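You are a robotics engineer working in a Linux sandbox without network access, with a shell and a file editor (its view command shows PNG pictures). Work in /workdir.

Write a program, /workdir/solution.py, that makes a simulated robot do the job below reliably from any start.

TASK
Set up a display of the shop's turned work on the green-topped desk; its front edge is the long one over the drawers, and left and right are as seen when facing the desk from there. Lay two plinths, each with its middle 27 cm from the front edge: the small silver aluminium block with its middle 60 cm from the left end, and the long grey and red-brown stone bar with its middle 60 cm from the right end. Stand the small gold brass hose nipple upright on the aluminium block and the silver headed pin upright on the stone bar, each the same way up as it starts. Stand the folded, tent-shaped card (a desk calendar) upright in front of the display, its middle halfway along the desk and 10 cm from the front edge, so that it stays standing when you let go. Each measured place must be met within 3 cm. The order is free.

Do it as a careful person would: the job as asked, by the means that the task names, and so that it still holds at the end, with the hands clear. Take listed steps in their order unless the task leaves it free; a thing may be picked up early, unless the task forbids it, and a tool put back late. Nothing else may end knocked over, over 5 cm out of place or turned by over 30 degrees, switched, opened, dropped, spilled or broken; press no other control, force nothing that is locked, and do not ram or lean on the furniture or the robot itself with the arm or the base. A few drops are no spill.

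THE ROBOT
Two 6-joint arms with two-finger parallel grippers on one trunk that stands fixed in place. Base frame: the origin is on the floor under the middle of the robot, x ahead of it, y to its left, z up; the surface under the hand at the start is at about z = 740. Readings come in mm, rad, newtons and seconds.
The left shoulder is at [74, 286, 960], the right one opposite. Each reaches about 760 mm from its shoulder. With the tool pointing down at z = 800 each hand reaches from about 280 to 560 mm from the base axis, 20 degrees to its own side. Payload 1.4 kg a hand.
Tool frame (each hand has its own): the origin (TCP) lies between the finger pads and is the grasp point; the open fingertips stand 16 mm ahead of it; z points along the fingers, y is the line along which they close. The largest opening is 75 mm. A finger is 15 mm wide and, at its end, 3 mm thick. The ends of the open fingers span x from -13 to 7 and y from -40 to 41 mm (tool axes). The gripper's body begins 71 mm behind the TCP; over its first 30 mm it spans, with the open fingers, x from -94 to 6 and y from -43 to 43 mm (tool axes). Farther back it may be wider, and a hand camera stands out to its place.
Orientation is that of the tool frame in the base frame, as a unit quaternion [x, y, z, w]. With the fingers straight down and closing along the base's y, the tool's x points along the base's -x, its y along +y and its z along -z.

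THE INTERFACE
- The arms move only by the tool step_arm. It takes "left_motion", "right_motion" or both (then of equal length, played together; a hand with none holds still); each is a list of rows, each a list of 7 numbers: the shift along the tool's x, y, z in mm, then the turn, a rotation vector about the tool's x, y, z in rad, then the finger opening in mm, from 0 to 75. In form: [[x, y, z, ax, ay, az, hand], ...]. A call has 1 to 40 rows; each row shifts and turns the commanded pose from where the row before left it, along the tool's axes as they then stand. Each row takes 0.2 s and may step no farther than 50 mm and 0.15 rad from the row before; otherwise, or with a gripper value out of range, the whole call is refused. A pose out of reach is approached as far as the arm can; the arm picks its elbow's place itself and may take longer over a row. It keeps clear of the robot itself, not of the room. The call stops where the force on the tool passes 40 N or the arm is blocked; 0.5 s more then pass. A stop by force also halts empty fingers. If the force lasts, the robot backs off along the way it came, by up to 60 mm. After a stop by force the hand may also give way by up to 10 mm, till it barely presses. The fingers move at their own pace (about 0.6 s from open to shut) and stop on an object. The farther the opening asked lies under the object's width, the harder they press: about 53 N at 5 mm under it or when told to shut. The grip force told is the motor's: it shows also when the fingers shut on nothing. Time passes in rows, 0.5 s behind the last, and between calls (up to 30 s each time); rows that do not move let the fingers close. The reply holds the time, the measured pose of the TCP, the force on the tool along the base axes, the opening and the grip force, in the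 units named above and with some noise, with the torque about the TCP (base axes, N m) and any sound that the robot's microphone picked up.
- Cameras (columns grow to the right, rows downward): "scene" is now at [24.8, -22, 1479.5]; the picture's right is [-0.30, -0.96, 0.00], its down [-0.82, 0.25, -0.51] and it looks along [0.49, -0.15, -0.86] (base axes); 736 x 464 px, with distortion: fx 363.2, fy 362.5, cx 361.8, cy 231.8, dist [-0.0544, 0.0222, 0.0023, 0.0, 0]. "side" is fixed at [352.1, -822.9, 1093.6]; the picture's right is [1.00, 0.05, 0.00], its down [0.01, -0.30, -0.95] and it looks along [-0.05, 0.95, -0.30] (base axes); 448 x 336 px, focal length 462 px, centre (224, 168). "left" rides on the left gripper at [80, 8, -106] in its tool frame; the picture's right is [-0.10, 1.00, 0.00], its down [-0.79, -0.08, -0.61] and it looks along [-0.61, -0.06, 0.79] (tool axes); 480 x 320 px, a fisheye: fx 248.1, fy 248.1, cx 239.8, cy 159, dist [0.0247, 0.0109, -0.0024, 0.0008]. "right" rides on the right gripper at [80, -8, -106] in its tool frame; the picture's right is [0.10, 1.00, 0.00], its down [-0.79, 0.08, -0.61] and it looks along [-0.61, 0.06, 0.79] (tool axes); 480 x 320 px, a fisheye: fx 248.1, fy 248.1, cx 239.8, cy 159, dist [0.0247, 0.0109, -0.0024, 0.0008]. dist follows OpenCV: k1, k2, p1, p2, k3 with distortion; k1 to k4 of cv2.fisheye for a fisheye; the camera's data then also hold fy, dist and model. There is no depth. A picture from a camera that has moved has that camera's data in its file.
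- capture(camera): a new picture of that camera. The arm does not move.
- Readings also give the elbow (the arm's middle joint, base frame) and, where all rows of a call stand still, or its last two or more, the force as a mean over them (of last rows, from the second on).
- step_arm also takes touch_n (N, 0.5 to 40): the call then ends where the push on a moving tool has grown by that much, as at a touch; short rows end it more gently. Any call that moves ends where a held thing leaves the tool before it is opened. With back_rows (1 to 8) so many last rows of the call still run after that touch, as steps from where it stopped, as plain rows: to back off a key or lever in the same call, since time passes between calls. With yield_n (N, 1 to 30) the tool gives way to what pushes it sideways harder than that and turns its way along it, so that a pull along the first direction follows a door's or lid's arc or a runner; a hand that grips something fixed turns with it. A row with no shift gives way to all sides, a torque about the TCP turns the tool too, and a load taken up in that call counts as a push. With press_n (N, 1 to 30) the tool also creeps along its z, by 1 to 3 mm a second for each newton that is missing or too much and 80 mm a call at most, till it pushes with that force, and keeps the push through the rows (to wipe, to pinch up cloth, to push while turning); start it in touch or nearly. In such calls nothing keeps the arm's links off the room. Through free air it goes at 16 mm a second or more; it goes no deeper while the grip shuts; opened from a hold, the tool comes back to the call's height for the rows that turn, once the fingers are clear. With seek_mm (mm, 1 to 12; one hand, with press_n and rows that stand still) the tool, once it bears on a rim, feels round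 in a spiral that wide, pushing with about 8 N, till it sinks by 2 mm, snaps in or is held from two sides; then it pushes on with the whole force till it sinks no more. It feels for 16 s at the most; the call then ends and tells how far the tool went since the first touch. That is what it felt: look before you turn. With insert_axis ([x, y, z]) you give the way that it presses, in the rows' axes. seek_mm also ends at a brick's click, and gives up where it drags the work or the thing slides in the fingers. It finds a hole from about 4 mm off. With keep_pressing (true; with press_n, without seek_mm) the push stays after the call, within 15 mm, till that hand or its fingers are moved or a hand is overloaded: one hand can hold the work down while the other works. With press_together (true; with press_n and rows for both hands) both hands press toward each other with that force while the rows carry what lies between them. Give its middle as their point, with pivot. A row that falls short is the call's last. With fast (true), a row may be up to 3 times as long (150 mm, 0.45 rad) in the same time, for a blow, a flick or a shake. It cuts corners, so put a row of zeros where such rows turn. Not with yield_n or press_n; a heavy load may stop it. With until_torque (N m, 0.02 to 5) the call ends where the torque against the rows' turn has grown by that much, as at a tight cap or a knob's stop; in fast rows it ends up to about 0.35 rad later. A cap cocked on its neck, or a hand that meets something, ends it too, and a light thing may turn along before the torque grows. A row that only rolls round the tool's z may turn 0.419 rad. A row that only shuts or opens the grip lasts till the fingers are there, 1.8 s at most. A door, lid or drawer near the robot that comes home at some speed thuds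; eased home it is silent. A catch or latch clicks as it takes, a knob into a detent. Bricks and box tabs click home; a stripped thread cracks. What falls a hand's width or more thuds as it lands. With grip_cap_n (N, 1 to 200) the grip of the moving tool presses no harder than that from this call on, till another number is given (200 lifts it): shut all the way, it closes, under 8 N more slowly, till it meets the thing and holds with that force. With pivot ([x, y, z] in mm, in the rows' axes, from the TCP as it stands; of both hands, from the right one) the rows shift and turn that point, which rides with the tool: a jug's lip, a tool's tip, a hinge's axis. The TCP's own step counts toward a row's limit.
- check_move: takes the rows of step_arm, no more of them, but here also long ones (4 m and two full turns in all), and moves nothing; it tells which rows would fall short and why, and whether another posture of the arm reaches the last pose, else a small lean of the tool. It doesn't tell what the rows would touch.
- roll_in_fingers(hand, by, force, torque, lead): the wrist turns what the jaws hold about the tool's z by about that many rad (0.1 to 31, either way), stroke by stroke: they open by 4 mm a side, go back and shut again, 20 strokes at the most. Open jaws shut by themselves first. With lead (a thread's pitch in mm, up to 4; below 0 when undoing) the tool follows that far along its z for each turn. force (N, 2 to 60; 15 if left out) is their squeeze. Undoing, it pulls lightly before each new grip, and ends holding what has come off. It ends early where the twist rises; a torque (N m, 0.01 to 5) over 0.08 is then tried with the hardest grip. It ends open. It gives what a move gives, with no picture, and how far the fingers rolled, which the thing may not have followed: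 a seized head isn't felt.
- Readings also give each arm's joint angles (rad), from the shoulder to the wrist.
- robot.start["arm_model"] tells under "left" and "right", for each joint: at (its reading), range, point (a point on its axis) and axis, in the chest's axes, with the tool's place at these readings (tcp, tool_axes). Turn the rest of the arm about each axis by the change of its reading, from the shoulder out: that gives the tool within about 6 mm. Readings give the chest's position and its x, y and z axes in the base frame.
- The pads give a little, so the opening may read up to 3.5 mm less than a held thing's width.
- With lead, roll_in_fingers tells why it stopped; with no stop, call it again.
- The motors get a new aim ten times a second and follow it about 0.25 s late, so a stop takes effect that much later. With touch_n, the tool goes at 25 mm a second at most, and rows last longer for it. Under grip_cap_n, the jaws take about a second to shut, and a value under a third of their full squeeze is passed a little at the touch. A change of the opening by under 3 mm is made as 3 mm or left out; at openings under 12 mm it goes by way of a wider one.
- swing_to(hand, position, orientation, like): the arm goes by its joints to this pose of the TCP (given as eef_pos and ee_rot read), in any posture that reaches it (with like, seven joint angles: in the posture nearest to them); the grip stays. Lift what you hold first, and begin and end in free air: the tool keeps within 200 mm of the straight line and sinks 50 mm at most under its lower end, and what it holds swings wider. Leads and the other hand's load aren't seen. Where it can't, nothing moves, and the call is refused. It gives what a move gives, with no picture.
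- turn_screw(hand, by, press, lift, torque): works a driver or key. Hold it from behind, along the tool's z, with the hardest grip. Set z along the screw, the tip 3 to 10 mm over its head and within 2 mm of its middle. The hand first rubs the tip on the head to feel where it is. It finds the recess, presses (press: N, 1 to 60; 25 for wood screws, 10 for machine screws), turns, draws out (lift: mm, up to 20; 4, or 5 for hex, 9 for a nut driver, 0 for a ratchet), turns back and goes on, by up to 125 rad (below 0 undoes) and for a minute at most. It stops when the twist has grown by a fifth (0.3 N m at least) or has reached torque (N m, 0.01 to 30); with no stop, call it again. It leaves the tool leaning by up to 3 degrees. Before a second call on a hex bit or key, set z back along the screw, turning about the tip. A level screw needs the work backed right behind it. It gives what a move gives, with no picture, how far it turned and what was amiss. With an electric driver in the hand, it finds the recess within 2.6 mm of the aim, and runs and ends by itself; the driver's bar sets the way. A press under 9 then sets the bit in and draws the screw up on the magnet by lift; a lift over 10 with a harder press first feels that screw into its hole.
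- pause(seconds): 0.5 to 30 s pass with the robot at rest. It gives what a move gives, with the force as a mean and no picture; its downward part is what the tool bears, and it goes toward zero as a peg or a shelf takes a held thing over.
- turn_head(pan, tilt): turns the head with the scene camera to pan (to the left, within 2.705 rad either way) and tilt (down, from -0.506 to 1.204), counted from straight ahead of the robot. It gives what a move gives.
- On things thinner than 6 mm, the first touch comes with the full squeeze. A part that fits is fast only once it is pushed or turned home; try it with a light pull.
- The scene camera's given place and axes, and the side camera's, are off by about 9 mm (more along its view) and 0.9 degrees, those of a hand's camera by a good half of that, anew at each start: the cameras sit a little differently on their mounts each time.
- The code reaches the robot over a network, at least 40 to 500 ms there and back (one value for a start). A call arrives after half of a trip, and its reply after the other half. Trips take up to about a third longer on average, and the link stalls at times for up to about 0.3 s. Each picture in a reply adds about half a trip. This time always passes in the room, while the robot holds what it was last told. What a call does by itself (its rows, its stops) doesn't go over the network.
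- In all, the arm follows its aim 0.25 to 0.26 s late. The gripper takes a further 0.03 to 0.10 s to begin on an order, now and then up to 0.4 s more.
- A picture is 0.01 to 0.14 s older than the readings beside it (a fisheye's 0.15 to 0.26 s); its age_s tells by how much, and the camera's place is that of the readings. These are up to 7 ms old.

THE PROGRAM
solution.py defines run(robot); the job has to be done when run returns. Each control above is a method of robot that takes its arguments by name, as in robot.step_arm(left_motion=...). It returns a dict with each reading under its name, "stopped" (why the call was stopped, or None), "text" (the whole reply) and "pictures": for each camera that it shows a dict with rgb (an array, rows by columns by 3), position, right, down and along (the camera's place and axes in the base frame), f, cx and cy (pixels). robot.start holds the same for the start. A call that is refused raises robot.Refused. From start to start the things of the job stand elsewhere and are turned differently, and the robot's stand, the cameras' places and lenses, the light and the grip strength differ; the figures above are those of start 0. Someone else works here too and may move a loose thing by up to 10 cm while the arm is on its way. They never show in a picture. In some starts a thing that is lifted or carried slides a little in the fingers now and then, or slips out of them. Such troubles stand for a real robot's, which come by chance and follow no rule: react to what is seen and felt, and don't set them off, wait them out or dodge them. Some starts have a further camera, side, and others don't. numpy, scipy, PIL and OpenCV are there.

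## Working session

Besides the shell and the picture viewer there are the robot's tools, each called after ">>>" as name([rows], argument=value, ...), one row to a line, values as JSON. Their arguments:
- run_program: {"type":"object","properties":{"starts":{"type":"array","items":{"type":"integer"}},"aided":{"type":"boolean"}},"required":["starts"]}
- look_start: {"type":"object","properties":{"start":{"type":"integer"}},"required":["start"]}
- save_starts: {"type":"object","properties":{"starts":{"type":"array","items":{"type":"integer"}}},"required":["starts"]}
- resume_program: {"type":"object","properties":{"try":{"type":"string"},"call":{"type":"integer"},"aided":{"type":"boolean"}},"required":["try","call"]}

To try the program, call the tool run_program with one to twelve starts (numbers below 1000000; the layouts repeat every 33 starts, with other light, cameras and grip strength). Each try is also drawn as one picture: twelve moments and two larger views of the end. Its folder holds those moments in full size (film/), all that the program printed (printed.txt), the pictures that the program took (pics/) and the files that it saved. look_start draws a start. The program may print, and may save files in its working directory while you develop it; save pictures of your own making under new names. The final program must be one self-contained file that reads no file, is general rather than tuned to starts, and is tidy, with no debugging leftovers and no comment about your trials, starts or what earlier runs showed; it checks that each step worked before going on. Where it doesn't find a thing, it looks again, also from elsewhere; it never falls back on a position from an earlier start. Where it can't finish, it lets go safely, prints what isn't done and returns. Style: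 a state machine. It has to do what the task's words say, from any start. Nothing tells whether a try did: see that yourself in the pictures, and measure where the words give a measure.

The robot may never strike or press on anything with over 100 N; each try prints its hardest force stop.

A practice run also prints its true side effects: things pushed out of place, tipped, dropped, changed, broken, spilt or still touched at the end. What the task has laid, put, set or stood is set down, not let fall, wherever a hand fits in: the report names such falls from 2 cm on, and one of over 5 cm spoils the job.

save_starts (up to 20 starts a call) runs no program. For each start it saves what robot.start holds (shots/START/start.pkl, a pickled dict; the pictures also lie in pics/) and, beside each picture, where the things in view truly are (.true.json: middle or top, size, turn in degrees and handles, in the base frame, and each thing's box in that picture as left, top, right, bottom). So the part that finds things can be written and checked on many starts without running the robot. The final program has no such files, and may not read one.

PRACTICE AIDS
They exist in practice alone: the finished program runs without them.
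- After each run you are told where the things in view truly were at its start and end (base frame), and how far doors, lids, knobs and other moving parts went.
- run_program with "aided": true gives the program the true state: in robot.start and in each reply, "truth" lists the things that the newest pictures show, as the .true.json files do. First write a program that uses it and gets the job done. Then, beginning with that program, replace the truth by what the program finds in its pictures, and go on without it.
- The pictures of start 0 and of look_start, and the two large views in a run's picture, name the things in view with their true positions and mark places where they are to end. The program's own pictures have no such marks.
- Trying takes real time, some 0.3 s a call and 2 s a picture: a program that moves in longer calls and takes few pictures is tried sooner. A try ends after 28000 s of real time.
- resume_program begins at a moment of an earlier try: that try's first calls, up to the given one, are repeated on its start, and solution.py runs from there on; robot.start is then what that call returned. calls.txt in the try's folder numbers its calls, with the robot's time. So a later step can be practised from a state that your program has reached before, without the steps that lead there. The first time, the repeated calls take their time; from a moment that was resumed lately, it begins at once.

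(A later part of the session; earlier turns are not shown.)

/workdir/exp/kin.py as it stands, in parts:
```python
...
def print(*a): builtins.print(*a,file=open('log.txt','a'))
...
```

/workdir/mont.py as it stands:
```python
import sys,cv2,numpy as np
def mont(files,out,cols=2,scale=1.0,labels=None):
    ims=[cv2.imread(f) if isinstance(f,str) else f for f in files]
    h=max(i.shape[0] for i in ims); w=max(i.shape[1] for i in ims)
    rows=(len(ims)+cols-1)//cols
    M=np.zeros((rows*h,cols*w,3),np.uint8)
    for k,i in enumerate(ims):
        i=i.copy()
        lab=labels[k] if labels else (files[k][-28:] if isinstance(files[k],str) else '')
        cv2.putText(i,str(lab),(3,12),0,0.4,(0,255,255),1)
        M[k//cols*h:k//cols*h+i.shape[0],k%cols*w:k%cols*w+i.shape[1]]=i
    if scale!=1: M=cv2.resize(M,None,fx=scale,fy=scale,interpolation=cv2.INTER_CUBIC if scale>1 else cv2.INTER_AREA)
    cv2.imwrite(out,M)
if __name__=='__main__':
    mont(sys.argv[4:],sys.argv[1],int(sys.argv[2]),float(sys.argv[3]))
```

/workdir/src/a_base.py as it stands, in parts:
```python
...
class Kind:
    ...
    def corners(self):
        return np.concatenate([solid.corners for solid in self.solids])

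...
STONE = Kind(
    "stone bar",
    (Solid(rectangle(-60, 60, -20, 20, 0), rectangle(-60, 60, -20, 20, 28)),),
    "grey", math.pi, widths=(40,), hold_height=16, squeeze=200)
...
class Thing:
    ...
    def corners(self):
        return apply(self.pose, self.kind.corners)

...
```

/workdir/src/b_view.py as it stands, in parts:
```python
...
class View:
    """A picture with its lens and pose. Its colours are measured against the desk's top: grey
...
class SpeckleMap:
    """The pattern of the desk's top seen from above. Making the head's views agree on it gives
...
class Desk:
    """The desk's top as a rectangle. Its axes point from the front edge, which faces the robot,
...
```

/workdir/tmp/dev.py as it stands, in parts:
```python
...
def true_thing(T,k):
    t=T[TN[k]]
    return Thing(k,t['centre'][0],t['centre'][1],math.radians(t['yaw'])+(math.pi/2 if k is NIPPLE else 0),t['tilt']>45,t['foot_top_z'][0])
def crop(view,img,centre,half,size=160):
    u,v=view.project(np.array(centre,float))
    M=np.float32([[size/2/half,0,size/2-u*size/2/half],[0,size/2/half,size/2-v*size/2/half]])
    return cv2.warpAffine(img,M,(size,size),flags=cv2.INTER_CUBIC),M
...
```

```bash
cd /workdir && grep -v "drive" runs/008_start10/log.txt | head -150 | cut -c1-260; tail -3 runs/008_start10/log.txt | cut -c1-200;  grep real= runs/008_start16/log.txt | tail -1
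```

```text
MAP t=0 real=0
SURVEY t=22 real=32
  STOCK block [303. -76.] yaw0 s0.77 err[-0.3 -1. ] | bar [ 314. -216.] yaw91 s0.67 err[-1.1  0. ] | nipple [ 452. -229.] yaw31 s0.88 err[ 0.  -0.3] | pin [ 549. -290.] yaw0 s0.59 err[0.7 0. ] | calendar [307. 123.] yaw90 s0.67 err[ 1.1 -0.2]
PLAN t=28 real=44
  MOVE bar [ 314. -216.] yaw91 s0.67 err[-1.1  0. ] -> [525. -99.] yaw90 right lean12 op66 cost1.5
APPROACH t=28 real=47
    look 6 ok [ 311. -228.  942.] op 66.0 mount [ 6.   3.1 -2.9] 
    look 7 ok [ 314. -226.  831.] op 66.0 mount [ 6.1  3.2 -3.2] 
    fit 1 bar [ 315. -218.] yaw90 s0.73 err[ 0.3 -1.9]
    fit 3 bar [ 315. -217.] yaw91 s0.70 err[-0.4 -1.2]
    look 8 ok [ 314. -219.  761.] op 66.0 mount [ 6.7  3.4 -4.2] 
    fit 1 bar [ 315. -216.] yaw90 s0.61 err[0.3 0.2]
    fit 3 bar [ 315. -218.] yaw90 s0.69 err[ 0.3 -1.7]
GRASP t=51 real=77
CARRY t=52 real=80
      TRUE oil stone [310.0, -217.0, 766.0] yaw 89.0 tilt 0 [752.0, 781.0]
      TRUE oil stone [310.0, -217.0, 768.0] yaw 89.0 tilt 1 [753.0, 783.0]
    look 9 ok [ 311. -220.  775.] op 39.8 mount [ 6.7  3.4 -4.2] held err(world) [0.3 0.5 1.3]
    seat [ 0.5 -0.  -0.7] 2.0
      TRUE oil stone [345.0, -200.0, 767.0] yaw 89.0 tilt 1 [753.0, 781.0]
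      TRUE oil stone [348.0, -199.0, 771.0] yaw 89.0 tilt 1 [756.0, 785.0]
    look 10 ok [ 347. -202.  779.] op 39.8 mount [ 6.7  3.4 -4.2] held err(world) [0.7 0.7 0.8]
    seat [ 0.6  0.  -1.4] 1.0
      TRUE oil stone [464.0, -104.0, 763.0] yaw 89.0 tilt 0 [749.0, 778.0]
      TRUE oil stone [465.0, -104.0, 768.0] yaw 89.0 tilt 1 [754.0, 782.0]
    look 11 ok [ 466. -106.  775.] op 39.8 mount [ 6.7  3.4 -4.2] held err(world) [-1.1 -0.5  1.6]
    seat [ 0.7  0.  -1.4] 0.0
      TRUE oil stone [519.0, -101.0, 766.0] yaw 90.0 tilt 0 [752.0, 781.0]
      TRUE oil stone [523.0, -99.0, 772.0] yaw 90.0 tilt 0 [757.0, 786.0]
    look 12 ok [ 523. -101.  778.] op 39.8 mount [ 6.7  3.4 -4.2] held err(world) [-0.4  0.   1.3]
    seat [ 0.6  0.  -2. ] 1.0
SET_DOWN t=73 real=145
      TRUE oil stone [520.0, -101.0, 754.0] yaw 90.0 tilt 1 [740.0, 768.0]
WITHDRAW t=79 real=158
    look 13 ok [ 518. -109.  827.] op 65.8 mount [ 6.7  3.4 -4.3] 
SURVEY t=90 real=176
  STOCK block [303. -76.] yaw0 s0.77 err[-0.3 -1. ] | bar [ 521. -101.] yaw90 s0.62 err[0.5 0. ] | nipple [ 452. -229.] yaw31 s0.88 err[ 0.  -0.3] | pin [ 548. -290.] yaw0 s0.59 err[0. 0.] | calendar [307. 123.] yaw90 s0.68 err[ 1.1 -0.2]
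PLAN t=94 real=185
  MOVE block [303. -76.] yaw0 s0.77 err[-0.3 -1. ] -> [525.  98.] yaw75 left lean0 op64 cost1.8
APPROACH t=94 real=187
    look 16 ok [302. -77. 933.] op 64.0 mount [-2.   4.8 14.8] 
    look 17 ok [302. -75. 830.] op 64.0 mount [-2.   4.9 14.8] 
    fit 1 block [303. -75.] yaw0 s0.73 err[-0.3 -0.3]
    fit 3 block [303. -75.] yaw0 s0.77 err[-0.3 -0.3]
    look 18 ok [303. -75. 761.] op 64.0 mount [-2.   4.9 14.8] 
    fit 1 block [302. -75.] yaw0 s0.71 err[-1.  -0.3]
    fit 3 block [303. -75.] yaw0 s0.74 err[-0.3 -0.3]
GRASP t=111 real=216
CARRY t=114 real=220
      TRUE aluminium block [299.0, -70.0, 757.0] yaw 0.0 tilt 2 [746.0, 768.0]
      TRUE aluminium block [301.0, -73.0, 761.0] yaw 0.0 tilt 2 [750.0, 771.0]
    look 19 ok [300. -74. 773.] op 37.2 mount [-2.   4.9 14.8] held err(world) [-0.5  0.4 -0.5]
    seat [-0.  0. -2.] 0.0
      TRUE aluminium block [358.0, -28.0, 760.0] yaw 19.0 tilt 1 [749.0, 770.0]
      TRUE aluminium block [358.0, -30.0, 767.0] yaw 19.0 tilt 1 [757.0, 778.0]
    look 20 ok [358. -31. 779.] op 37.2 mount [-2.   4.9 14.8] held err(world) [-0.6  0.9 -0.7]
    seat [-0.7  0.  -1.3] -0.0
      TRUE aluminium block [473.0, 61.0, 764.0] yaw 59.0 tilt 1 [754.0, 775.0]
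      TRUE aluminium block [475.0, 60.0, 768.0] yaw 59.0 tilt 1 [758.0, 779.0]
    look 21 ok [475.  59. 780.] op 37.2 mount [-2.   4.9 14.8] held err(world) [-0.6  0.4 -0.6]
    seat [-0.6 -0.  -1.4] -0.0
      TRUE aluminium block [522.0, 98.0, 763.0] yaw 75.0 tilt 0 [753.0, 773.0]
    look 22 ok [523.  97. 774.] op 37.2 mount [-2.   4.9 14.8] held err(world) [-1.3 -0.4 -0.5]
    seat [-0.7  0.  -1.3] 0.0
SET_DOWN t=130 real=262
      TRUE aluminium block [522.0, 98.0, 750.0] yaw 75.0 tilt 0 [740.0, 760.0]
WITHDRAW t=136 real=273
    look 23 ok [522.  98. 829.] op 64.2 mount [-1.9  4.9 14.7] 
SURVEY t=147 real=291
  STOCK block [522.  98.] yaw75 s0.75 err[-0.6 -0.3] | bar [ 520. -101.] yaw90 s0.63 err[-0.2  0. ] | nipple [ 451. -229.] yaw23 s0.88 err[-0.7 -0.3] | pin [ 549. -290.] yaw0 s0.59 err[0.7 0. ] | calendar [306. 122.] yaw90 s0.74 err[ 0.4 -0.9]
PLAN t=151 real=300
  MOVE nipple [ 451. -229.] yaw23 s0.88 err[-0.7 -0.3] -> [522.  98.] yaw30 right lean36 op42 cost1.6
APPROACH t=151 real=302
    look 26 ok [ 426. -242.  942.] op 41.8 mount [ 6.6  3.4 -4.2] 
    look 27 ok [ 430. -242.  836.] op 41.8 mount [ 6.6  3.4 -4.3] 
    fit 1 nipple [ 453. -230.] yaw15 s0.87 err[ 0.6 -1. ]
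    fit 3 nipple [ 452. -230.] yaw19 s0.86 err[-0.1 -1. ]
    look 28 ok [ 446. -233.  768.] op 41.8 mount [ 6.7  3.5 -4.3] 
    fit 1 nipple [ 454. -230.] yaw4 s0.77 err[ 1.9 -1. ]
    fit 3 nipple [ 453. -230.] yaw15 s0.82 err[ 0.6 -1. ]
GRASP t=171 real=333
CARRY t=173 real=336
      TRUE hose nipple [448.0, -230.0, 766.0] yaw -30.0 tilt 1 [751.0, 782.0]
      TRUE hose nipple [449.0, -229.0, 769.0] yaw -30.0 tilt 2 [753.0, 784.0]
    look 29 ok [ 445. -232.  782.] op 16.1 mount [ 6.7  3.5 -4.3] held err(world) [-0.   1.5  0.8]
    seat [ 2.7  0.  -2.7] 0.0
      TRUE hose nipple [458.0, -105.0, 769.0] yaw -24.0 tilt 1 [754.0, 784.0]
    look 30 ok [ 454. -108.  782.] op 16.1 mount [ 6.7  3.5 -4.3] held err(world) [-0.1  0.8  0.8]
    seat [2.  0.  0.1] 0.0
      TRUE hose nipple [454.0, 68.0, 769.0] yaw -17.0 tilt 1 [754.0, 784.0]
    look 31 ok [450.  65. 783.] op 16.1 mount [ 6.7  3.5 -4.3] held err(world) [0.3 0.5 0.6]
    seat [1.3 0.  0.1] -0.0
      TRUE hose nipple [518.0, 101.0, 792.0] yaw -15.0 tilt 1 [777.0, 807.0]
    look 32 ok [514.  98. 806.] op 16.1 mount [ 6.7  3.5 -4.3] held err(world) [0.3 1.  0.7]
    seat [ 1.3 -0.   0.1] -0.0
SET_DOWN t=188 real=375
      TRUE hose nipple [522.0, 98.0, 792.0] yaw -15.0 tilt 1 [777.0, 808.0]
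      TRUE hose nipple [525.0, 100.0, 775.0] yaw -15.0 tilt 1 [760.0, 790.0]
      TRUE hose nipple [523.0, 98.0, 775.0] yaw -15.0 tilt 0 [760.0, 790.0]
WITHDRAW t=195 real=389
    look 33 ok [501.  84. 853.] op 42.0 mount [ 6.6  3.5 -4.1] 
SURVEY t=206 real=406
  STOCK block [522.  98.] yaw75 s0.52 err[-1.3 -0.3] | bar [ 520. -101.] yaw89 s0.62 err[-0.2  0. ] | nipple [524.  98.] yaw19 up s0.78 err[ 0.7 -0.3] | pin [ 549. -291.] yaw0 s0.57 err[ 1.4 -0.7] | calendar [306. 122.] yaw90 s0.72 err[ 0.4 -0.9]
PLAN t=210 real=417
  MOVE pin [ 549. -291.] yaw0 s0.57 err[ 1.4 -0.7] -> [ 520. -101.] yaw0 right lean12 op40 cost1.4
APPROACH t=210 real=419
    look 36 ok [ 541. -290.  949.] op 39.2 mount [ 6.6  3.5 -4. ] 
    look 37 ok [ 541. -293.  841.] op 39.2 mount [ 6.7  3.5 -3.9] 
    fit 1 pin [ 547. -291.] yaw0 s0.65 err[-1.3 -1.4]
    fit 3 pin [ 547. -291.] yaw0 s0.58 err[-0.6 -1.4]
    look 38 ok [ 549. -292.  774.] op 39.2 mount [ 6.7  3.5 -4. ] 
    fit 1 pin [ 548. -291.] yaw0 s0.70 err[ 0.1 -0.7]
    fit 3 pin [ 547. -291.] yaw0 s0.63 err[-0.6 -1.4]
GRASP t=231 real=451
CARRY t=232 real=454
      TRUE headed pin [543.0, -291.0, 766.0] yaw -46.0 tilt 2 [745.0, 787.0]
      TRUE headed pin [545.0, -290.0, 770.0] yaw -46.0 tilt 1 [749.0, 790.0]
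      TRUE headed pin [547.0, -290.0, 774.0] yaw -46.0 tilt 1 [754.0, 794.0]
    look 39 ok [ 543. -292.  782.] op 13.0 mount [ 6.7  3.5 -4. ] held err(world) [1.4 1.8 0.7]
    seat [1.4 0.  0.6] 0.0
      TRUE headed pin [463.0, -134.0, 785.0] yaw -46.0 tilt 1 [765.0, 805.0]
    look 40 ok [ 459. -135.  793.] op 13.0 mount [ 6.7  3.5 -4. ] held err(world) [2.1 0.7 0.4]
    seat [1.3 0.  0.7] -0.0
      TRUE headed pin [519.0, -101.0, 804.0] yaw -46.0 tilt 1 [784.0, 824.0]
    look 41 ok [ 515. -102.  812.] op 13.0 mount [ 6.7  3.5 -4. ] held err(world) [2.3 0.8 0.6]
    seat [ 2.   0.  -0.6] 0.0
SET_DOWN t=246 real=492
      TRUE headed pin [519.0, -100.0, 788.0] yaw -46.0 tilt 0 [768.0, 808.0]
WITHDRAW t=252 real=504
    look 42 ok [ 505. -103.  861.] op 39.8 mount [ 6.7  3.5 -3.8] 
SURVEY t=263 real=521
  STOCK block [522.  99.] yaw79 s0.52 err[-1.   1.2] | bar [ 520. -101.] yaw90 s0.60 err[-0.2  0. ] | nipple [523.  98.] yaw4 up s0.83 err[ 0.  -0.3] | pin [ 518. -101.] yaw0 up s0.62 err[-1.2 -1. ] | calendar [306. 122.] yaw90 s0.73 err[ 0.4 -0.9]
PLAN t=266 real=537
  MOVE calendar [306. 122.] yaw90 s0.73 err[ 0.4 -0.9] -> [355.  -0.] yaw90 left lean0 op49 cost0.8
APPROACH t=266 real=538
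    look 45 ok [304. 120. 958.] op 49.3 mount [-1.9  4.9 14.6] 
    look 46 ok [308. 124. 930.] op 49.3 mount [-1.9  4.9 14.5] 
    fit 1 calendar [306. 123.] yaw90 s0.80 err[ 0.4 -0.2]
    fit 3 calendar [306. 123.] yaw90 s0.77 err[ 0.4 -0.2]
    look 47 ok [308. 125. 860.] op 49.3 mount [-1.8  4.9 14.4] 
    fit 1 calendar [306. 123.] yaw91 s0.78 err[-0.3 -0.2]
    fit 3 calendar [306. 123.] yaw90 s0.79 err[ 0.4 -0.2]
GRASP t=288 real=573
  SETBACK the fingers are 34 mm apart on the desk calendar
RECOVER t=291 real=576
WITHDRAW t=294 real=580
    look 48 ok [306. 126. 928.] op 48.8 mount [-1.8  4.9 14.4] 
SURVEY t=304 real=596
  STOCK block [521.  98.] yaw79 s0.51 err[-1.7 -0.1] | bar [ 519. -101.] yaw90 s0.60 err[-0.9  0. ] | nipple [524.  98.] yaw4 up s0.81 err[ 0.7 -0.3] | pin [ 518. -102.] yaw0 up s0.60 err[-1.2 -1.7] | calendar [306. 122.] yaw90 s0.70 err[ 0.4 -0.9]
PLAN t=308 real=613
SURVEY t=802 real=1528
  STOCK block [522.  98.] yaw76 s0.52 err[-1.  -0.2] | bar [ 520. -101.] yaw90 s0.60 err[-0.2  0. ] | nipple [524.  98.] yaw71 up s0.81 err[ 0.7 -0.3] | pin [ 518. -102.] yaw0 up s0.62 err[-1.2 -1.7] 
PLAN t=806 real=1545
PLAN t=1066 real=2133
```

```bash
cd /workdir && awk '/GRASP t=288/,/SURVEY t=304/' runs/008_start10/log.txt | cut -c1-200; echo ...; awk '/GRASP t=7[5-9]/,/PLAN t=806/' runs/008_start10/log.txt | cut -c1-200; echo; grep -v "drive" runs/008_start16/log.txt | grep -E "MOVE|SETBACK|TRUE|NOT|seat" | head -90 | cut -c1-200
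```

```text
GRASP t=288 real=573
        drive [306.6 125.4 858.8] lag [-1.1  1.  -1.2] F [-4.3, 2.6, -0.8] op 34.3
  SETBACK the fingers are 34 mm apart on the desk calendar
RECOVER t=291 real=576
        drive [306.4 125.9 858.9] lag [-0.2  0.6 -0.1] F [-2.0, 2.6, -0.2] op 20.9
        drive [306.2 125.7 858.9] lag [-0.4  0.5 -0.1] F [-0.7, 0.5, 0.0] op 48.8
WITHDRAW t=294 real=580
        drive [307.4 126.9 928. ] lag [-0.4  1.3 -5.1] F [-0.5, -0.5, -2.8] op 48.8
        drive miss [ 0.8  1.1 -0.8]
    look 48 ok [306. 126. 928.] op 48.8 mount [-1.8  4.9 14.4] 
        drive [ 51.7 515.8 979.8] lag [0.8 0.5 1.9] F [-1.2, 0.1, 0.0] op 48.8
        drive miss [ 0.2 -2.1  3.1]
SURVEY t=304 real=596
...
GRASP t=768 real=1449
        drive [311.2 114.9 855.7] lag [ 0.2 -1.3 -1.8] F [-6.9, -10.8, -0.1] op 25.3
CARRY t=770 real=1453
      TRUE desk calendar [308.0, 121.0, 813.0] yaw 88.0 tilt 1 [747.0, 879.0]
        drive [310.  114.3 866.4] lag [ -0.   -4.6 -13.8] F [-3.2, -6.1, -4.0] op 23.8
        drive miss [ 0.3 -2.9 -8.3]
      TRUE desk calendar [309.0, 122.0, 818.0] yaw 88.0 tilt 1 [752.0, 884.0]
        drive [309.2 115.6 871.2] lag [-0.1 -3.8 -8.6] F [-5.6, -11.7, -4.1] op 23.8
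        drive miss [-0.5 -1.7 -3.5]
      TRUE desk calendar [309.0, 122.0, 820.0] yaw 88.0 tilt 1 [754.0, 886.0]
    look 120 ok [309. 115. 871.] op 23.8 mount [ 6.6  3.5 -4.2] held err(world) [0.3 5.  2.7]
    seat [-0.6  0.  -3.4] 3.0
      TRUE desk calendar [334.0, 53.0, 816.0] yaw 89.0 tilt 2 [749.0, 883.0]
        drive [336.6  45.4 868.5] lag [-1.  -1.9 -8.5] F [2.8, 5.1, -0.2] op 23.8
        drive miss [ 0.3 -1.8 -6.2]
      TRUE desk calendar [332.0, 51.0, 818.0] yaw 89.0 tilt 2 [750.0, 885.0]
        drive [334.2  44.4 869.9] lag [ -2.1  -6.2 -13.2] F [-1.0, -0.8, -4.1] op 23.8
        drive miss [-2.  -2.8 -4.9]
        drive [334.3  44.4 869.9] lag [ -1.7  -5.6 -13.2] F [0.5, 1.0, -3.2] op 23.8
        drive miss [-2.  -2.8 -4.9]
        drive [333.7  44.9 870. ] lag [ -2.3  -5.1 -13.1] F [-4.0, -5.3, -3.0] op 23.8
        drive miss [-2.5 -2.4 -4.8]
    look 121 ok [333.  45. 872.] op 23.8 mount [ 6.6  3.5 -4.2] held err(world) [0.2 5.4 1.6]
    seat [-0.  0. -0.] -0.0
      TRUE desk calendar [353.0, 5.0, 819.0] yaw 90.0 tilt 2 [752.0, 886.0]
        drive [354.9  -3.7 871.9] lag [-1.5 -1.6 -7.3] F [6.2, 7.2, -0.5] op 23.8
        drive miss [-0.3 -0.9 -2.8]
    look 122 ok [354.  -3. 871.] op 23.8 mount [ 6.6  3.5 -4.2] held err(world) [-0.5  5.7  2.3]
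    seat [-1.5 -0.  -0.7] 1.0
SET_DOWN t=785 real=1497
      TRUE desk calendar [353.0, 5.0, 805.0] yaw 90.0 tilt 0 [740.0, 870.0]
        drive [353.3  -3.3 855.6] lag [ 0.4  0.7 13.9] F [3.2, 3.5, 6.8] op 23.8
        drive miss [-0.4 -0.4  7. ]
        drive [353.1  -3.  856.1] lag [-0.6 -0.2 -0.5] F [4.4, 5.4, 1.0] op 23.8
        drive [353.   -3.7 855.6] lag [-0.8 -0.9 -1. ] F [2.2, 2.0, 0.9] op 48.6
WITHDRAW t=791 real=1509
        drive [353.  -10.9 925.4] lag [-1.1 -0.8 -8.6] F [-2.3, -1.6, -3.2] op 48.6
        drive miss [-0.1 -0.1  0.1]
    look 123 ok [352. -10. 927.] op 48.6 mount [ 6.6  3.5 -4.2] 
        drive [  63.9 -519.4  981.5] lag [ 0.  -0.9  0.7] F [0.4, 0.2, 1.7] op 48.6
        drive miss [-1.2  2.5  3. ]
SURVEY t=802 real=1528
  STOCK block [522.  98.] yaw76 s0.52 err[-1.  -0.2] | bar [ 520. -101.] yaw90 s0.60 err[-0.2  0. ] | nipple [524.  98.] yaw71 up s0.81 err[ 0.7 -0.3] | pin [ 518. -102.] yaw0 up s0.62 err[-1.2 -1.7] 
PLAN t=806 real=1545

  MOVE block [409.  41.] yaw-45 s0.68 err[0.3 0.3] -> [525.  49.] yaw270 left lean24 op64 cost1.7
      TRUE aluminium block [404.0, 44.0, 760.0] yaw 135.0 tilt 1 [750.0, 771.0]
    seat [-0.7  0.  -0.6] 0.0
      TRUE aluminium block [507.0, -16.0, 767.0] yaw 94.0 tilt 1 [756.0, 777.0]
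    seat [-0.3  0.  -2. ] 2.0
      TRUE aluminium block [524.0, 53.0, 761.0] yaw 89.0 tilt 1 [751.0, 771.0]
    seat [-0.3 -0.  -2. ] 2.0
      TRUE aluminium block [525.0, 52.0, 750.0] yaw 89.0 tilt 1 [740.0, 761.0]
  MOVE bar [ 380. -143.] yaw-90 s0.76 err[0.  1.4] -> [ 525. -149.] yaw270 right lean0 op66 cost1.5
      TRUE oil stone [376.0, -146.0, 761.0] yaw 90.0 tilt 1 [746.0, 776.0]
      TRUE oil stone [377.0, -145.0, 764.0] yaw 90.0 tilt 1 [749.0, 778.0]
      TRUE oil stone [379.0, -144.0, 768.0] yaw 90.0 tilt 1 [753.0, 783.0]
    seat [ 1.3 -0.  -4.1] 1.0
      TRUE oil stone [467.0, -144.0, 763.0] yaw 90.0 tilt 1 [749.0, 778.0]
      TRUE oil stone [469.0, -143.0, 770.0] yaw 90.0 tilt 1 [756.0, 785.0]
    seat [ 2.1 -0.  -3.3] -1.0
      TRUE oil stone [519.0, -148.0, 764.0] yaw 90.0 tilt 1 [749.0, 778.0]
      TRUE oil stone [520.0, -148.0, 768.0] yaw 90.0 tilt 1 [753.0, 783.0]
    seat [ 3.4 -0.  -6.7] -4.0
      TRUE oil stone [526.0, -148.0, 768.0] yaw 89.0 tilt 1 [753.0, 783.0]
      TRUE oil stone [520.0, -150.0, 768.0] yaw 89.0 tilt 2 [753.0, 782.0]
      TRUE oil stone [523.0, -149.0, 766.0] yaw 89.0 tilt 1 [751.0, 781.0]
      TRUE oil stone [521.0, -149.0, 754.0] yaw 89.0 tilt 1 [740.0, 769.0]
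  MOVE nipple [427. -34.] yaw-15 s0.87 err[0.3 0. ] -> [524.  52.] yaw345 left lean12 op42 cost1.0
      TRUE hose nipple [422.0, -30.0, 761.0] yaw -65.0 tilt 1 [746.0, 777.0]
      TRUE hose nipple [426.0, -33.0, 766.0] yaw -65.0 tilt 1 [751.0, 781.0]
    seat [-0. -0. -0.] -0.0
      TRUE hose nipple [469.0, 85.0, 766.0] yaw -52.0 tilt 1 [750.0, 781.0]
      TRUE hose nipple [474.0, 83.0, 773.0] yaw -52.0 tilt 0 [758.0, 788.0]
    seat [0.  0.  0.7] -0.0
      TRUE hose nipple [517.0, 52.0, 790.0] yaw -50.0 tilt 0 [775.0, 806.0]
    seat [-0. -0. -0.] -0.0
      TRUE hose nipple [522.0, 51.0, 789.0] yaw -50.0 tilt 1 [774.0, 804.0]
      TRUE hose nipple [521.0, 51.0, 775.0] yaw -50.0 tilt 0 [760.0, 790.0]
  MOVE calendar [458. 229.] yaw90 s0.75 err[1.1 0.4] -> [355. -50.] yaw90 left lean0 op49 cost0.9
      TRUE desk calendar [455.0, 229.0, 818.0] yaw 90.0 tilt 0 [753.0, 883.0]
    seat [-6.5 -0.  -1.7] 3.0
      TRUE desk calendar [426.0, 152.0, 818.0] yaw 90.0 tilt 0 [753.0, 883.0]
      TRUE desk calendar [428.0, 151.0, 822.0] yaw 90.0 tilt 0 [757.0, 887.0]
    seat [-6.5 -0.  -1. ] 3.0
      TRUE desk calendar [377.0, 9.0, 818.0] yaw 90.0 tilt 0 [753.0, 883.0]
    seat [-6.6 -0.  -3.1] 3.0
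      TRUE desk calendar [353.0, -50.0, 820.0] yaw 90.0 tilt 0 [755.0, 886.0]
    seat [-5.9  0.  -4.5] 3.0
      TRUE desk calendar [353.0, -50.0, 805.0] yaw 90.0 tilt 0 [740.0, 870.0]
  MOVE calendar [354. -50.] yaw90 s0.80 err[1.3 1.1] -> [380.  20.] yaw90 left lean0 op49 cost0.8
  SETBACK the fingers are 34 mm apart on the desk calendar
  MOVE calendar [354. -50.] yaw90 s0.79 err[1.3 1.1] -> [380.  20.] yaw90 left lean0 op49 cost0.8
      TRUE desk calendar [352.0, -47.0, 812.0] yaw 90.0 tilt 1 [746.0, 878.0]
      TRUE desk calendar [354.0, -50.0, 822.0] yaw 90.0 tilt 0 [757.0, 887.0]
    seat [-0.7  0.  -2. ] 0.0
      TRUE desk calendar [358.0, -28.0, 812.0] yaw 90.0 tilt 1 [746.0, 878.0]
      TRUE desk calendar [360.0, -30.0, 820.0] yaw 90.0 tilt 1 [755.0, 886.0]
    seat [-0.7 -0.  -2. ] 0.0
      TRUE desk calendar [376.0, 21.0, 815.0] yaw 90.0 tilt 0 [749.0, 880.0]
    seat [-0.7 -0.  -2. ] 0.0
      TRUE desk calendar [377.0, 20.0, 805.0] yaw 90.0 tilt 0 [740.0, 870.0]
  MOVE calendar [379.  20.] yaw89 s0.77 err[1.6 0. ] -> [355. -50.] yaw90 left lean0 op49 cost0.8
  SETBACK the fingers are 31 mm apart on the desk calendar
  MOVE calendar [379.  21.] yaw90 s0.78 err[0.6 0.7] -> [355. -50.] yaw90 left lean0 op49 cost0.8
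  SETBACK the fingers are 34 mm apart on the desk calendar
  MOVE calendar [377.  21.] yaw90 s0.78 err[0.2 0.7] -> [355. -50.] yaw90 left lean0 op49 cost0.8
  SETBACK the fingers are 34 mm apart on the desk calendar
  MOVE calendar [378.  21.] yaw90 s0.77 err[1.9 0.7] -> [355. -50.] yaw90 left lean0 op49 cost0.8
  SETBACK the fingers are 34 mm apart on the desk calendar
  MOVE calendar [378.  21.] yaw90 s0.77 err[0.9 0.7] -> [355. -50.] yaw90 left lean0 op49 cost0.8
  SETBACK the fingers are 34 mm apart on the desk calendar
  MOVE pin [ 679. -360.] yaw0 s0.54 err[0.6 1.9] -> [ 521. -148.] yaw45 right lean46 op28 cost4.7
      TRUE headed pin [671.0, -362.0, 763.0] yaw -54.0 tilt 2 [742.0, 783.0]
      TRUE headed pin [677.0, -363.0, 775.0] yaw -55.0 tilt 1 [755.0, 796.0]
    seat [2.3 0.  0.1] -3.0
      TRUE headed pin [617.0, -322.0, 766.0] yaw -44.0 tilt 2 [746.0, 787.0]
      TRUE headed pin [617.0, -320.0, 772.0] yaw -44.0 tilt 3 [751.0, 793.0]
      TRUE headed pin [620.0, -320.0, 774.0] yaw -44.0 tilt 3 [753.0, 795.0]
    seat [ 2.8  0.  -1.2] -3.0
      TRUE headed pin [569.0, -153.0, 768.0] yaw -15.0 tilt 2 [747.0, 788.0]
      TRUE headed pin [570.0, -152.0, 772.0] yaw -15.0 tilt 1 [752.0, 793.0]
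    seat [2.7 0.  1.3] -0.0
      TRUE headed pin [518.0, -149.0, 806.0] yaw -10.0 tilt 1 [785.0, 826.0]
    seat [ 2.   0.  -0.7] 0.0
      TRUE headed pin [523.0, -146.0, 788.0] yaw -10.0 tilt 0 [768.0, 808.0]
  MOVE calendar [377.  20.] yaw90 s0.75 err[1.2 0. ] -> [355. -50.] yaw90 left lean0 op49 cost0.8
  SETBACK the fingers are 29 mm apart on the desk calendar
  MOVE calendar [376.  21.] yaw90 s0.78 err[0.8 0.7] -> [355. -50.] yaw90 left lean0 op49 cost0.8
  SETBACK the fingers are 34 mm apart on the desk calendar
  MOVE calendar [376.  21.] yaw90 s0.78 err[0.8 0.7] -> [355. -50.] yaw90 left lean0 op49 cost0.8
  SETBACK the fingers are 34 mm apart on the desk calendar
  MOVE calendar [376.  21.] yaw89 s0.77 err[0.8 0.7] -> [355. -50.] yaw90 left lean0 op49 cost0.8
  SETBACK the fingers are 34 mm apart on the desk calendar
  MOVE calendar [374.  21.] yaw90 s0.77 err[0.4 1.4] -> [355. -50.] yaw90 left lean0 op49 cost0.8
```

```bash
cd /workdir && grep -v "drive" runs/008_start16/log.txt | grep -vE "TRUE|seat|fit " | awk '/MOVE calendar \[458/,/MOVE pin/' | cut -c1-170 | head -120
```

```text
  MOVE calendar [458. 229.] yaw90 s0.75 err[1.1 0.4] -> [355. -50.] yaw90 left lean0 op49 cost0.9
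APPROACH t=173 real=362
    look 33 ok [403. 243. 959.] op 49.2 mount [-3.   1.7  0.3] 
    look 34 ok [458. 231. 930.] op 49.2 mount [-3.1  1.7  0.4] 
    look 35 ok [457. 231. 858.] op 49.2 mount [-3.1  1.7  0.4] 
GRASP t=189 real=386
CARRY t=192 real=389
    look 36 ok [457. 231. 872.] op 22.5 mount [-3.1  1.7  0.4] held err(world) [-1.4 -1.2  0.5]
    look 37 ok [429. 152. 876.] op 22.5 mount [-3.1  1.7  0.4] held err(world) [-0.3 -0.3  0.9]
    look 38 ok [377.  10. 872.] op 22.5 mount [-3.1  1.7  0.4] held err(world) [ 0.3 -0.9  0.9]
    look 39 ok [354. -49. 874.] op 22.5 mount [-3.1  1.7  0.4] held err(world) [-1.  -0.3  0.5]
SET_DOWN t=203 real=422
WITHDRAW t=208 real=433
    look 40 ok [355. -50. 933.] op 48.6 mount [-3.1  1.7  0.5] 
SURVEY t=218 real=450
  STOCK block [524.  51.] yaw267 s0.55 err[-0.6 -1.6] | bar [ 521. -148.] yaw270 s0.70 err[-0.2  1.3] | nipple [522.  52.] yaw315 up s0.81 err[0.7 0.5] | pin [ 504. -185.
PLAN t=221 real=460
SEARCH t=221 real=462
    look 43 ok [427. 397. 986.] op 74.4 mount [-3.1  1.7  0.6] 
    look 44 ok [444. 312. 990.] op 74.4 mount [-3.1  1.7  0.6] 
    look 45 ok [436. 237. 987.] op 74.4 mount [-3.2  1.7  0.6] 
    look 46 ok [411. 152. 992.] op 74.4 mount [-3.2  1.7  0.6] 
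    look 47 ok [444.  22. 962.] op 74.4 mount [-3.2  1.7  0.6] 
    look 48 ok [388. -38. 963.] op 74.4 mount [-3.2  1.7  0.6] 
    look 49 ok [ 524. -416.  971.] op 74.7 mount [ 2.4  5.4 -5.6] 
    look 50 ok [ 541. -331.  971.] op 74.7 mount [ 2.2  5.4 -5.5] 
    look 51 ok [ 526. -206.  968.] op 74.7 mount [ 2.3  5.5 -5.6] 
    look 52 ok [ 506. -119.  970.] op 74.7 mount [ 2.2  5.5 -5.6] 
    look 53 ok [436. -15. 965.] op 74.7 mount [ 2.2  5.5 -5.5] 
    look 54 ok [382.  54. 966.] op 74.7 mount [ 2.2  5.5 -5.6] 
  STOCK block [524.  51.] yaw267 s0.55 err[-0.6 -1.6] | bar [ 521. -148.] yaw270 s0.70 err[-0.2  1.3] | nipple [522.  52.] yaw315 up s0.81 err[0.7 0.5] | pin [ 504. -185.
PLAN t=324 real=621
  MOVE calendar [354. -50.] yaw90 s0.80 err[1.3 1.1] -> [380.  20.] yaw90 left lean0 op49 cost0.8
APPROACH t=324 real=624
    look 55 ok [356. -51. 960.] op 48.6 mount [-3.2  1.7  0.6] 
    look 56 ok [354. -48. 928.] op 48.6 mount [-3.2  1.7  0.6] 
    look 57 ok [354. -50. 859.] op 48.6 mount [-3.2  1.7  0.6] 
GRASP t=338 real=648
  SETBACK the fingers are 34 mm apart on the desk calendar
RECOVER t=340 real=651
WITHDRAW t=342 real=655
    look 58 ok [353. -48. 928.] op 49.2 mount [-3.2  1.7  0.6] 
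SURVEY t=352 real=672
  STOCK block [524.  53.] yaw270 s0.54 err[-0.6 -0.3] | bar [ 521. -148.] yaw270 s0.70 err[-0.2  1.3] | nipple [522.  51.] yaw315 up s0.81 err[ 1.4 -0.2] | pin [ 501. -18
PLAN t=355 real=682
SEARCH t=355 real=685
    look 61 ok [429. 399. 985.] op 75.0 mount [-3.2  1.7  0.7] 
    look 62 ok [443. 313. 990.] op 75.0 mount [-3.2  1.7  0.7] 
    look 63 ok [436. 237. 988.] op 75.0 mount [-3.2  1.7  0.7] 
    look 64 ok [411. 153. 992.] op 75.0 mount [-3.2  1.7  0.6] 
    look 65 ok [445.  25. 964.] op 75.0 mount [-3.2  1.7  0.6] 
    look 66 ok [386. -40. 963.] op 75.0 mount [-3.2  1.7  0.6] 
    look 67 ok [ 525. -416.  966.] op 74.7 mount [ 2.2  5.5 -5.5] 
    look 68 ok [ 540. -335.  970.] op 74.7 mount [ 2.1  5.5 -5.4] 
    look 69 ok [ 526. -209.  965.] op 74.7 mount [ 2.1  5.5 -5.4] 
    look 70 ok [ 503. -122.  968.] op 74.7 mount [ 2.1  5.5 -5.4] 
    look 71 ok [434. -15. 962.] op 74.7 mount [ 2.1  5.5 -5.4] 
    look 72 ok [382.  52. 963.] op 74.7 mount [ 2.1  5.5 -5.4] 
  STOCK block [524.  53.] yaw270 s0.54 err[-0.6 -0.3] | bar [ 521. -148.] yaw270 s0.70 err[-0.2  1.3] | nipple [522.  51.] yaw315 up s0.81 err[ 1.4 -0.2] | pin [ 501. -18
PLAN t=458 real=855
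  MOVE calendar [354. -50.] yaw90 s0.79 err[1.3 1.1] -> [380.  20.] yaw90 left lean0 op49 cost0.8
APPROACH t=458 real=857
    look 73 ok [354. -50. 959.] op 48.9 mount [-3.2  1.7  0.6] 
    look 74 ok [354. -49. 929.] op 48.9 mount [-3.2  1.7  0.6] 
    look 75 ok [355. -50. 861.] op 48.9 mount [-3.3  1.7  0.6] 
GRASP t=474 real=886
CARRY t=476 real=889
    look 76 ok [355. -50. 877.] op 21.6 mount [-3.3  1.7  0.6] held err(world) [-0.5  1.1 -0.9]
    look 77 ok [361. -30. 876.] op 21.6 mount [-3.3  1.7  0.6] held err(world) [-0.5  0.8 -1.4]
    look 78 ok [378.  21. 870.] op 21.6 mount [-3.3  1.7  0.6] held err(world) [-1.2  0.7 -0.9]
SET_DOWN t=487 real=922
WITHDRAW t=492 real=932
    look 79 ok [379.  20. 931.] op 48.6 mount [-3.3  1.7  0.7] 
SURVEY t=501 real=949
  STOCK block [524.  53.] yaw267 s0.56 err[-0.6 -0.3] | bar [ 521. -148.] yaw270 s0.70 err[-0.2  1.3] | nipple [521.  51.] yaw295 up s0.80 err[-0.  -0.2] | pin [ 505. -18
PLAN t=504 real=960
  MOVE calendar [379.  20.] yaw89 s0.77 err[1.6 0. ] -> [355. -50.] yaw90 left lean0 op49 cost0.8
APPROACH t=504 real=962
    look 82 ok [379.  22. 958.] op 48.6 mount [-3.3  1.7  0.7] 
    look 83 ok [378.  21. 929.] op 48.6 mount [-3.3  1.7  0.7] 
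    look 84 ok [378.  21. 859.] op 48.6 mount [-3.3  1.7  0.7] 
GRASP t=520 real=992
  SETBACK the fingers are 31 mm apart on the desk calendar
RECOVER t=523 real=995
WITHDRAW t=525 real=1000
    look 85 ok [377.  23. 926.] op 48.6 mount [-3.3  1.7  0.8] 
SURVEY t=534 real=1016
  STOCK block [525.  52.] yaw270 s0.54 err[ 0.1 -1. ] | bar [ 522. -148.] yaw269 s0.69 err[0.5 1.3] | nipple [522.  52.] yaw311 up s0.82 err[0.7 0.5] | pin [ 678. -361.] 
PLAN t=537 real=1027
  MOVE calendar [379.  21.] yaw90 s0.78 err[0.6 0.7] -> [355. -50.] yaw90 left lean0 op49 cost0.8
APPROACH t=537 real=1028
    look 88 ok [378.  22. 959.] op 48.6 mount [-3.3  1.7  0.8] 
    look 89 ok [378.  22. 929.] op 48.6 mount [-3.3  1.7  0.8] 
    look 90 ok [376.  23. 857.] op 48.6 mount [-3.3  1.7  0.8] 
GRASP t=557 real=1057
  SETBACK the fingers are 34 mm apart on the desk calendar
RECOVER t=558 real=1059
WITHDRAW t=560 real=1064
    look 91 ok [377.  23. 929.] op 48.6 mount [-3.3  1.7  0.8] 
SURVEY t=570 real=1081
  STOCK block [524.  52.] yaw267 s0.56 err[-0.6 -1. ] | bar [ 521. -148.] yaw270 s0.71 err[-0.2  1.3] | nipple [522.  51.] yaw288 up s0.86 err[ 0.7 -0.2] | pin [ 677. -36
PLAN t=572 real=1090
  MOVE calendar [377.  21.] yaw90 s0.78 err[0.2 0.7] -> [355. -50.] yaw90 left lean0 op49 cost0.8
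APPROACH t=572 real=1092
    look 94 ok [376.  23. 957.] op 48.6 mount [-3.3  1.7  0.9] 
    look 95 ok [377.  22. 927.] op 48.6 mount [-3.3  1.7  0.9] 
    look 96 ok [376.  24. 857.] op 48.6 mount [-3.3  1.7  0.9] 
GRASP t=590 real=1125
  SETBACK the fingers are 34 mm apart on the desk calendar
RECOVER t=592 real=1127
WITHDRAW t=594 real=1131
    look 97 ok [378.  22. 927.] op 48.9 mount [-3.3  1.7  0.9] 
SURVEY t=604 real=1147
  STOCK block [524.  52.] yaw270 s0.55 err[-0.6 -1. ] | bar [ 521. -148.] yaw269 s0.69 err[-0.2  1.3] | nipple [522.  52.] yaw253 up s0.83 err[0.7 0.5] | pin [ 678. -361.
PLAN t=607 real=1156
  MOVE calendar [378.  21.] yaw90 s0.77 err[1.9 0.7] -> [355. -50.] yaw90 left lean0 op49 cost0.8
APPROACH t=607 real=1158
    look 100 ok [378.  20. 954.] op 48.9 mount [-3.3  1.7  0.9] 
    look 101 ok [378.  22. 926.] op 48.9 mount [-3.3  1.7  0.9] 
    look 102 ok [375.  23. 858.] op 48.9 mount [-3.3  1.7  0.9] 
```

View /workdir/runs/008_start16/film.png

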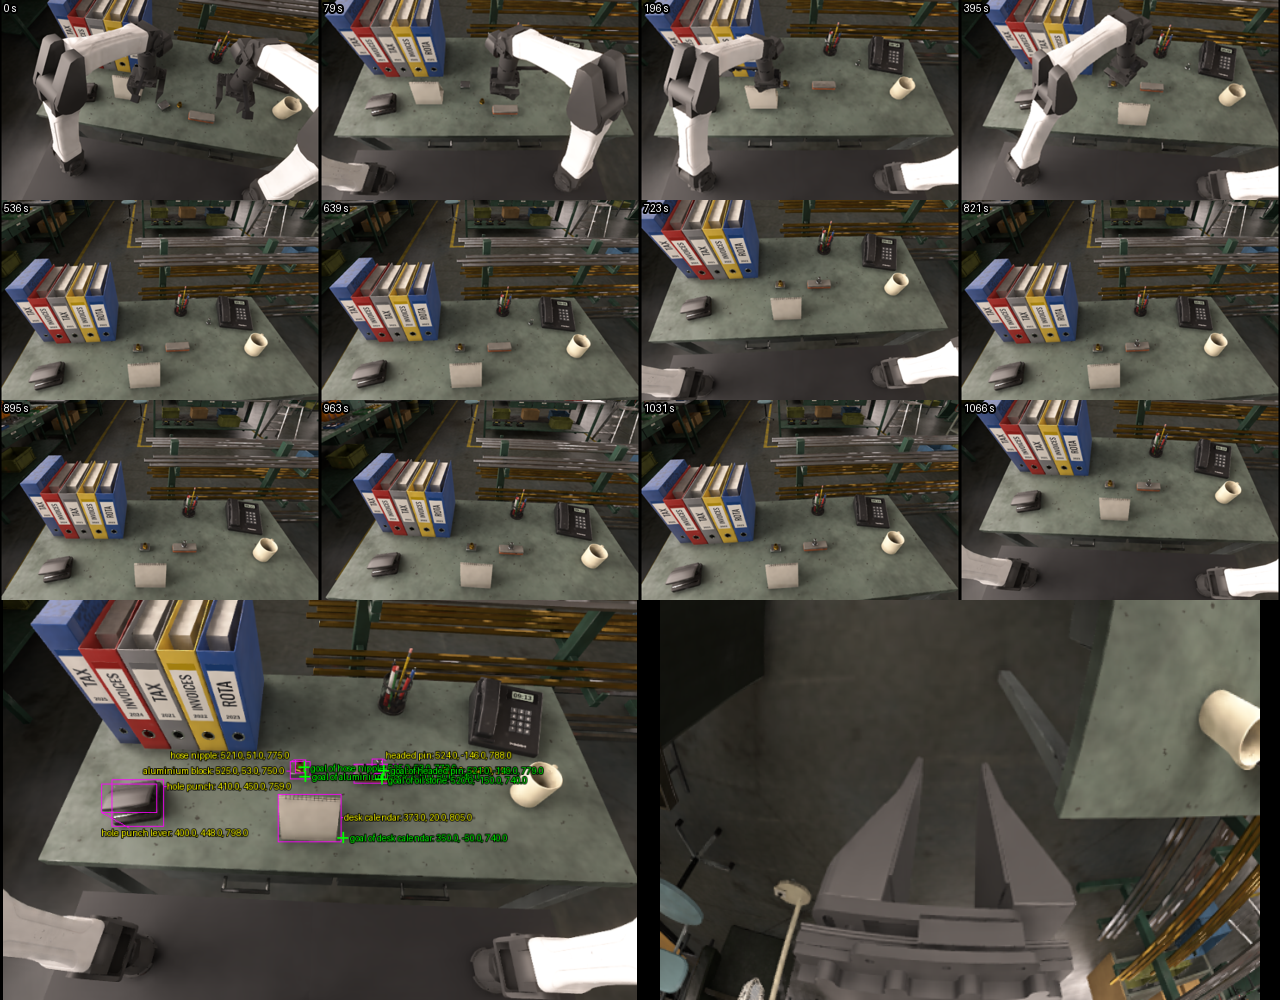

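```bash
cd /workdir && grep STOCK runs/008_start16/log.txt | awk -F'|' '{print NR, $4}' | head -16; cat tmp/v.py; python - <<'E'
import pickle
L=pickle.load(open('/workdir/runs/008_start16/log.pkl','rb'))
print([(i,l['tag']) for i,l in enumerate(L) if l['cam']=='scene'][:24])
E
```

```text
1  pin [ 677. -360.] yaw0 s0.53 err[-0.7  2. ] 
2  pin [ 677. -361.] yaw0 s0.54 err[-0.7  1.3] 
3  pin [ 504. -195.] yaw-14 FALLEN up s0.59 err[-174.   167.4] 
4  pin [ 505. -185.] yaw81 FALLEN up s0.61 err[-172.6  177.4] 
5  pin [ 504. -185.] yaw78 FALLEN up s0.57 err[-173.8  177.4] 
6  pin [ 504. -185.] yaw78 FALLEN up s0.57 err[-173.8  177.4] 
7  pin [ 501. -183.] yaw70 FALLEN up s0.59 err[-177.2  178.8] 
8  pin [ 501. -183.] yaw70 FALLEN up s0.59 err[-177.2  178.8] 
9  pin [ 505. -184.] yaw-94 FALLEN up s0.52 err[-173.2  178.2] 
10  pin [ 678. -361.] yaw0 s0.54 err[0.  0.6] 
11  pin [ 677. -361.] yaw0 s0.55 err[-0.7  0.6] 
12  pin [ 678. -361.] yaw0 s0.54 err[-0.1  1.3] 
13  pin [ 677. -361.] yaw0 s0.57 err[-1.4  0.6] 
14  pin [ 679. -360.] yaw0 s0.54 err[0.6 1.9] 
15  pin [ 523. -146.] yaw45 up s0.75 err[-1.2 -0.4] 
16  pin [ 524. -144.] yaw45 up s0.70 err[0.1 1.6] 
import sys,pickle; sys.path[:0]=['/workdir']
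from mont import *
L=pickle.load(open(sys.argv[1]+'/log.pkl','rb'))
idx=[int(a) for a in sys.argv[4:]]
def im(l):
    a=l['pic']['rgb'][...,::-1]
    return (a[:260,70:410] if l['cam']!='scene' else a).copy()
mont([im(L[i]) for i in idx],'/workdir/tmp/a.png',int(sys.argv[2]),float(sys.argv[3]),[f"{i} {L[i]['cam']} {L[i]['tag']}" for i in idx])
[(0, 'map'), (1, 'map'), (2, 'map'), (3, 'map'), (4, 'survey'), (5, 'survey'), (13, 'survey'), (14, 'survey'), (22, 'survey'), (23, 'survey'), (31, 'survey'), (32, 'survey'), (41, 'survey'), (42, 'survey'), (59, 'survey'), (60, 'survey'), (80, 'survey'), (81, 'survey'), (86, 'survey'), (87, 'survey'), (92, 'survey'), (93, 'survey'), (98, 'survey'), (99, 'survey')]
```

```bash
cd /workdir && cat > tmp/p1.py <<'E'
from dev import *
def head_setup(run):
    L=pickle.load(open(f'/workdir/runs/{run}/log.pkl','rb'))
    views=[View(l['pic']) for l in L[:4]]; sp=SpeckleMap(views); desk=Desk(views)
    def hv(i):
        v=View(L[i]['pic']); v.pose=v.told@sp.mount; return v
    return L,sp,desk,hv
if __name__=='__main__':
  ims=[]
  for run in ('008_start16','008_start10','007_start9'):
    L,sp,desk,hv=head_setup(run)
    idx=[i for i,l in enumerate(L) if l['cam']=='scene' and i>3]
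    for i in idx[4:6]+idx[-2:]:
        v=hv(i); st=true_thing(L[i]['T'],STONE)
        im,M=crop(v,L[i]['pic']['rgb'][...,::-1].copy(),st.corners.mean(0),36,300); ims.append(cv2.convertScaleAbs(im,alpha=1.3))
  mont(ims,'/workdir/tmp/a.png',4,1)
E
cd tmp && python p1.py
```

```text
(no output)
```

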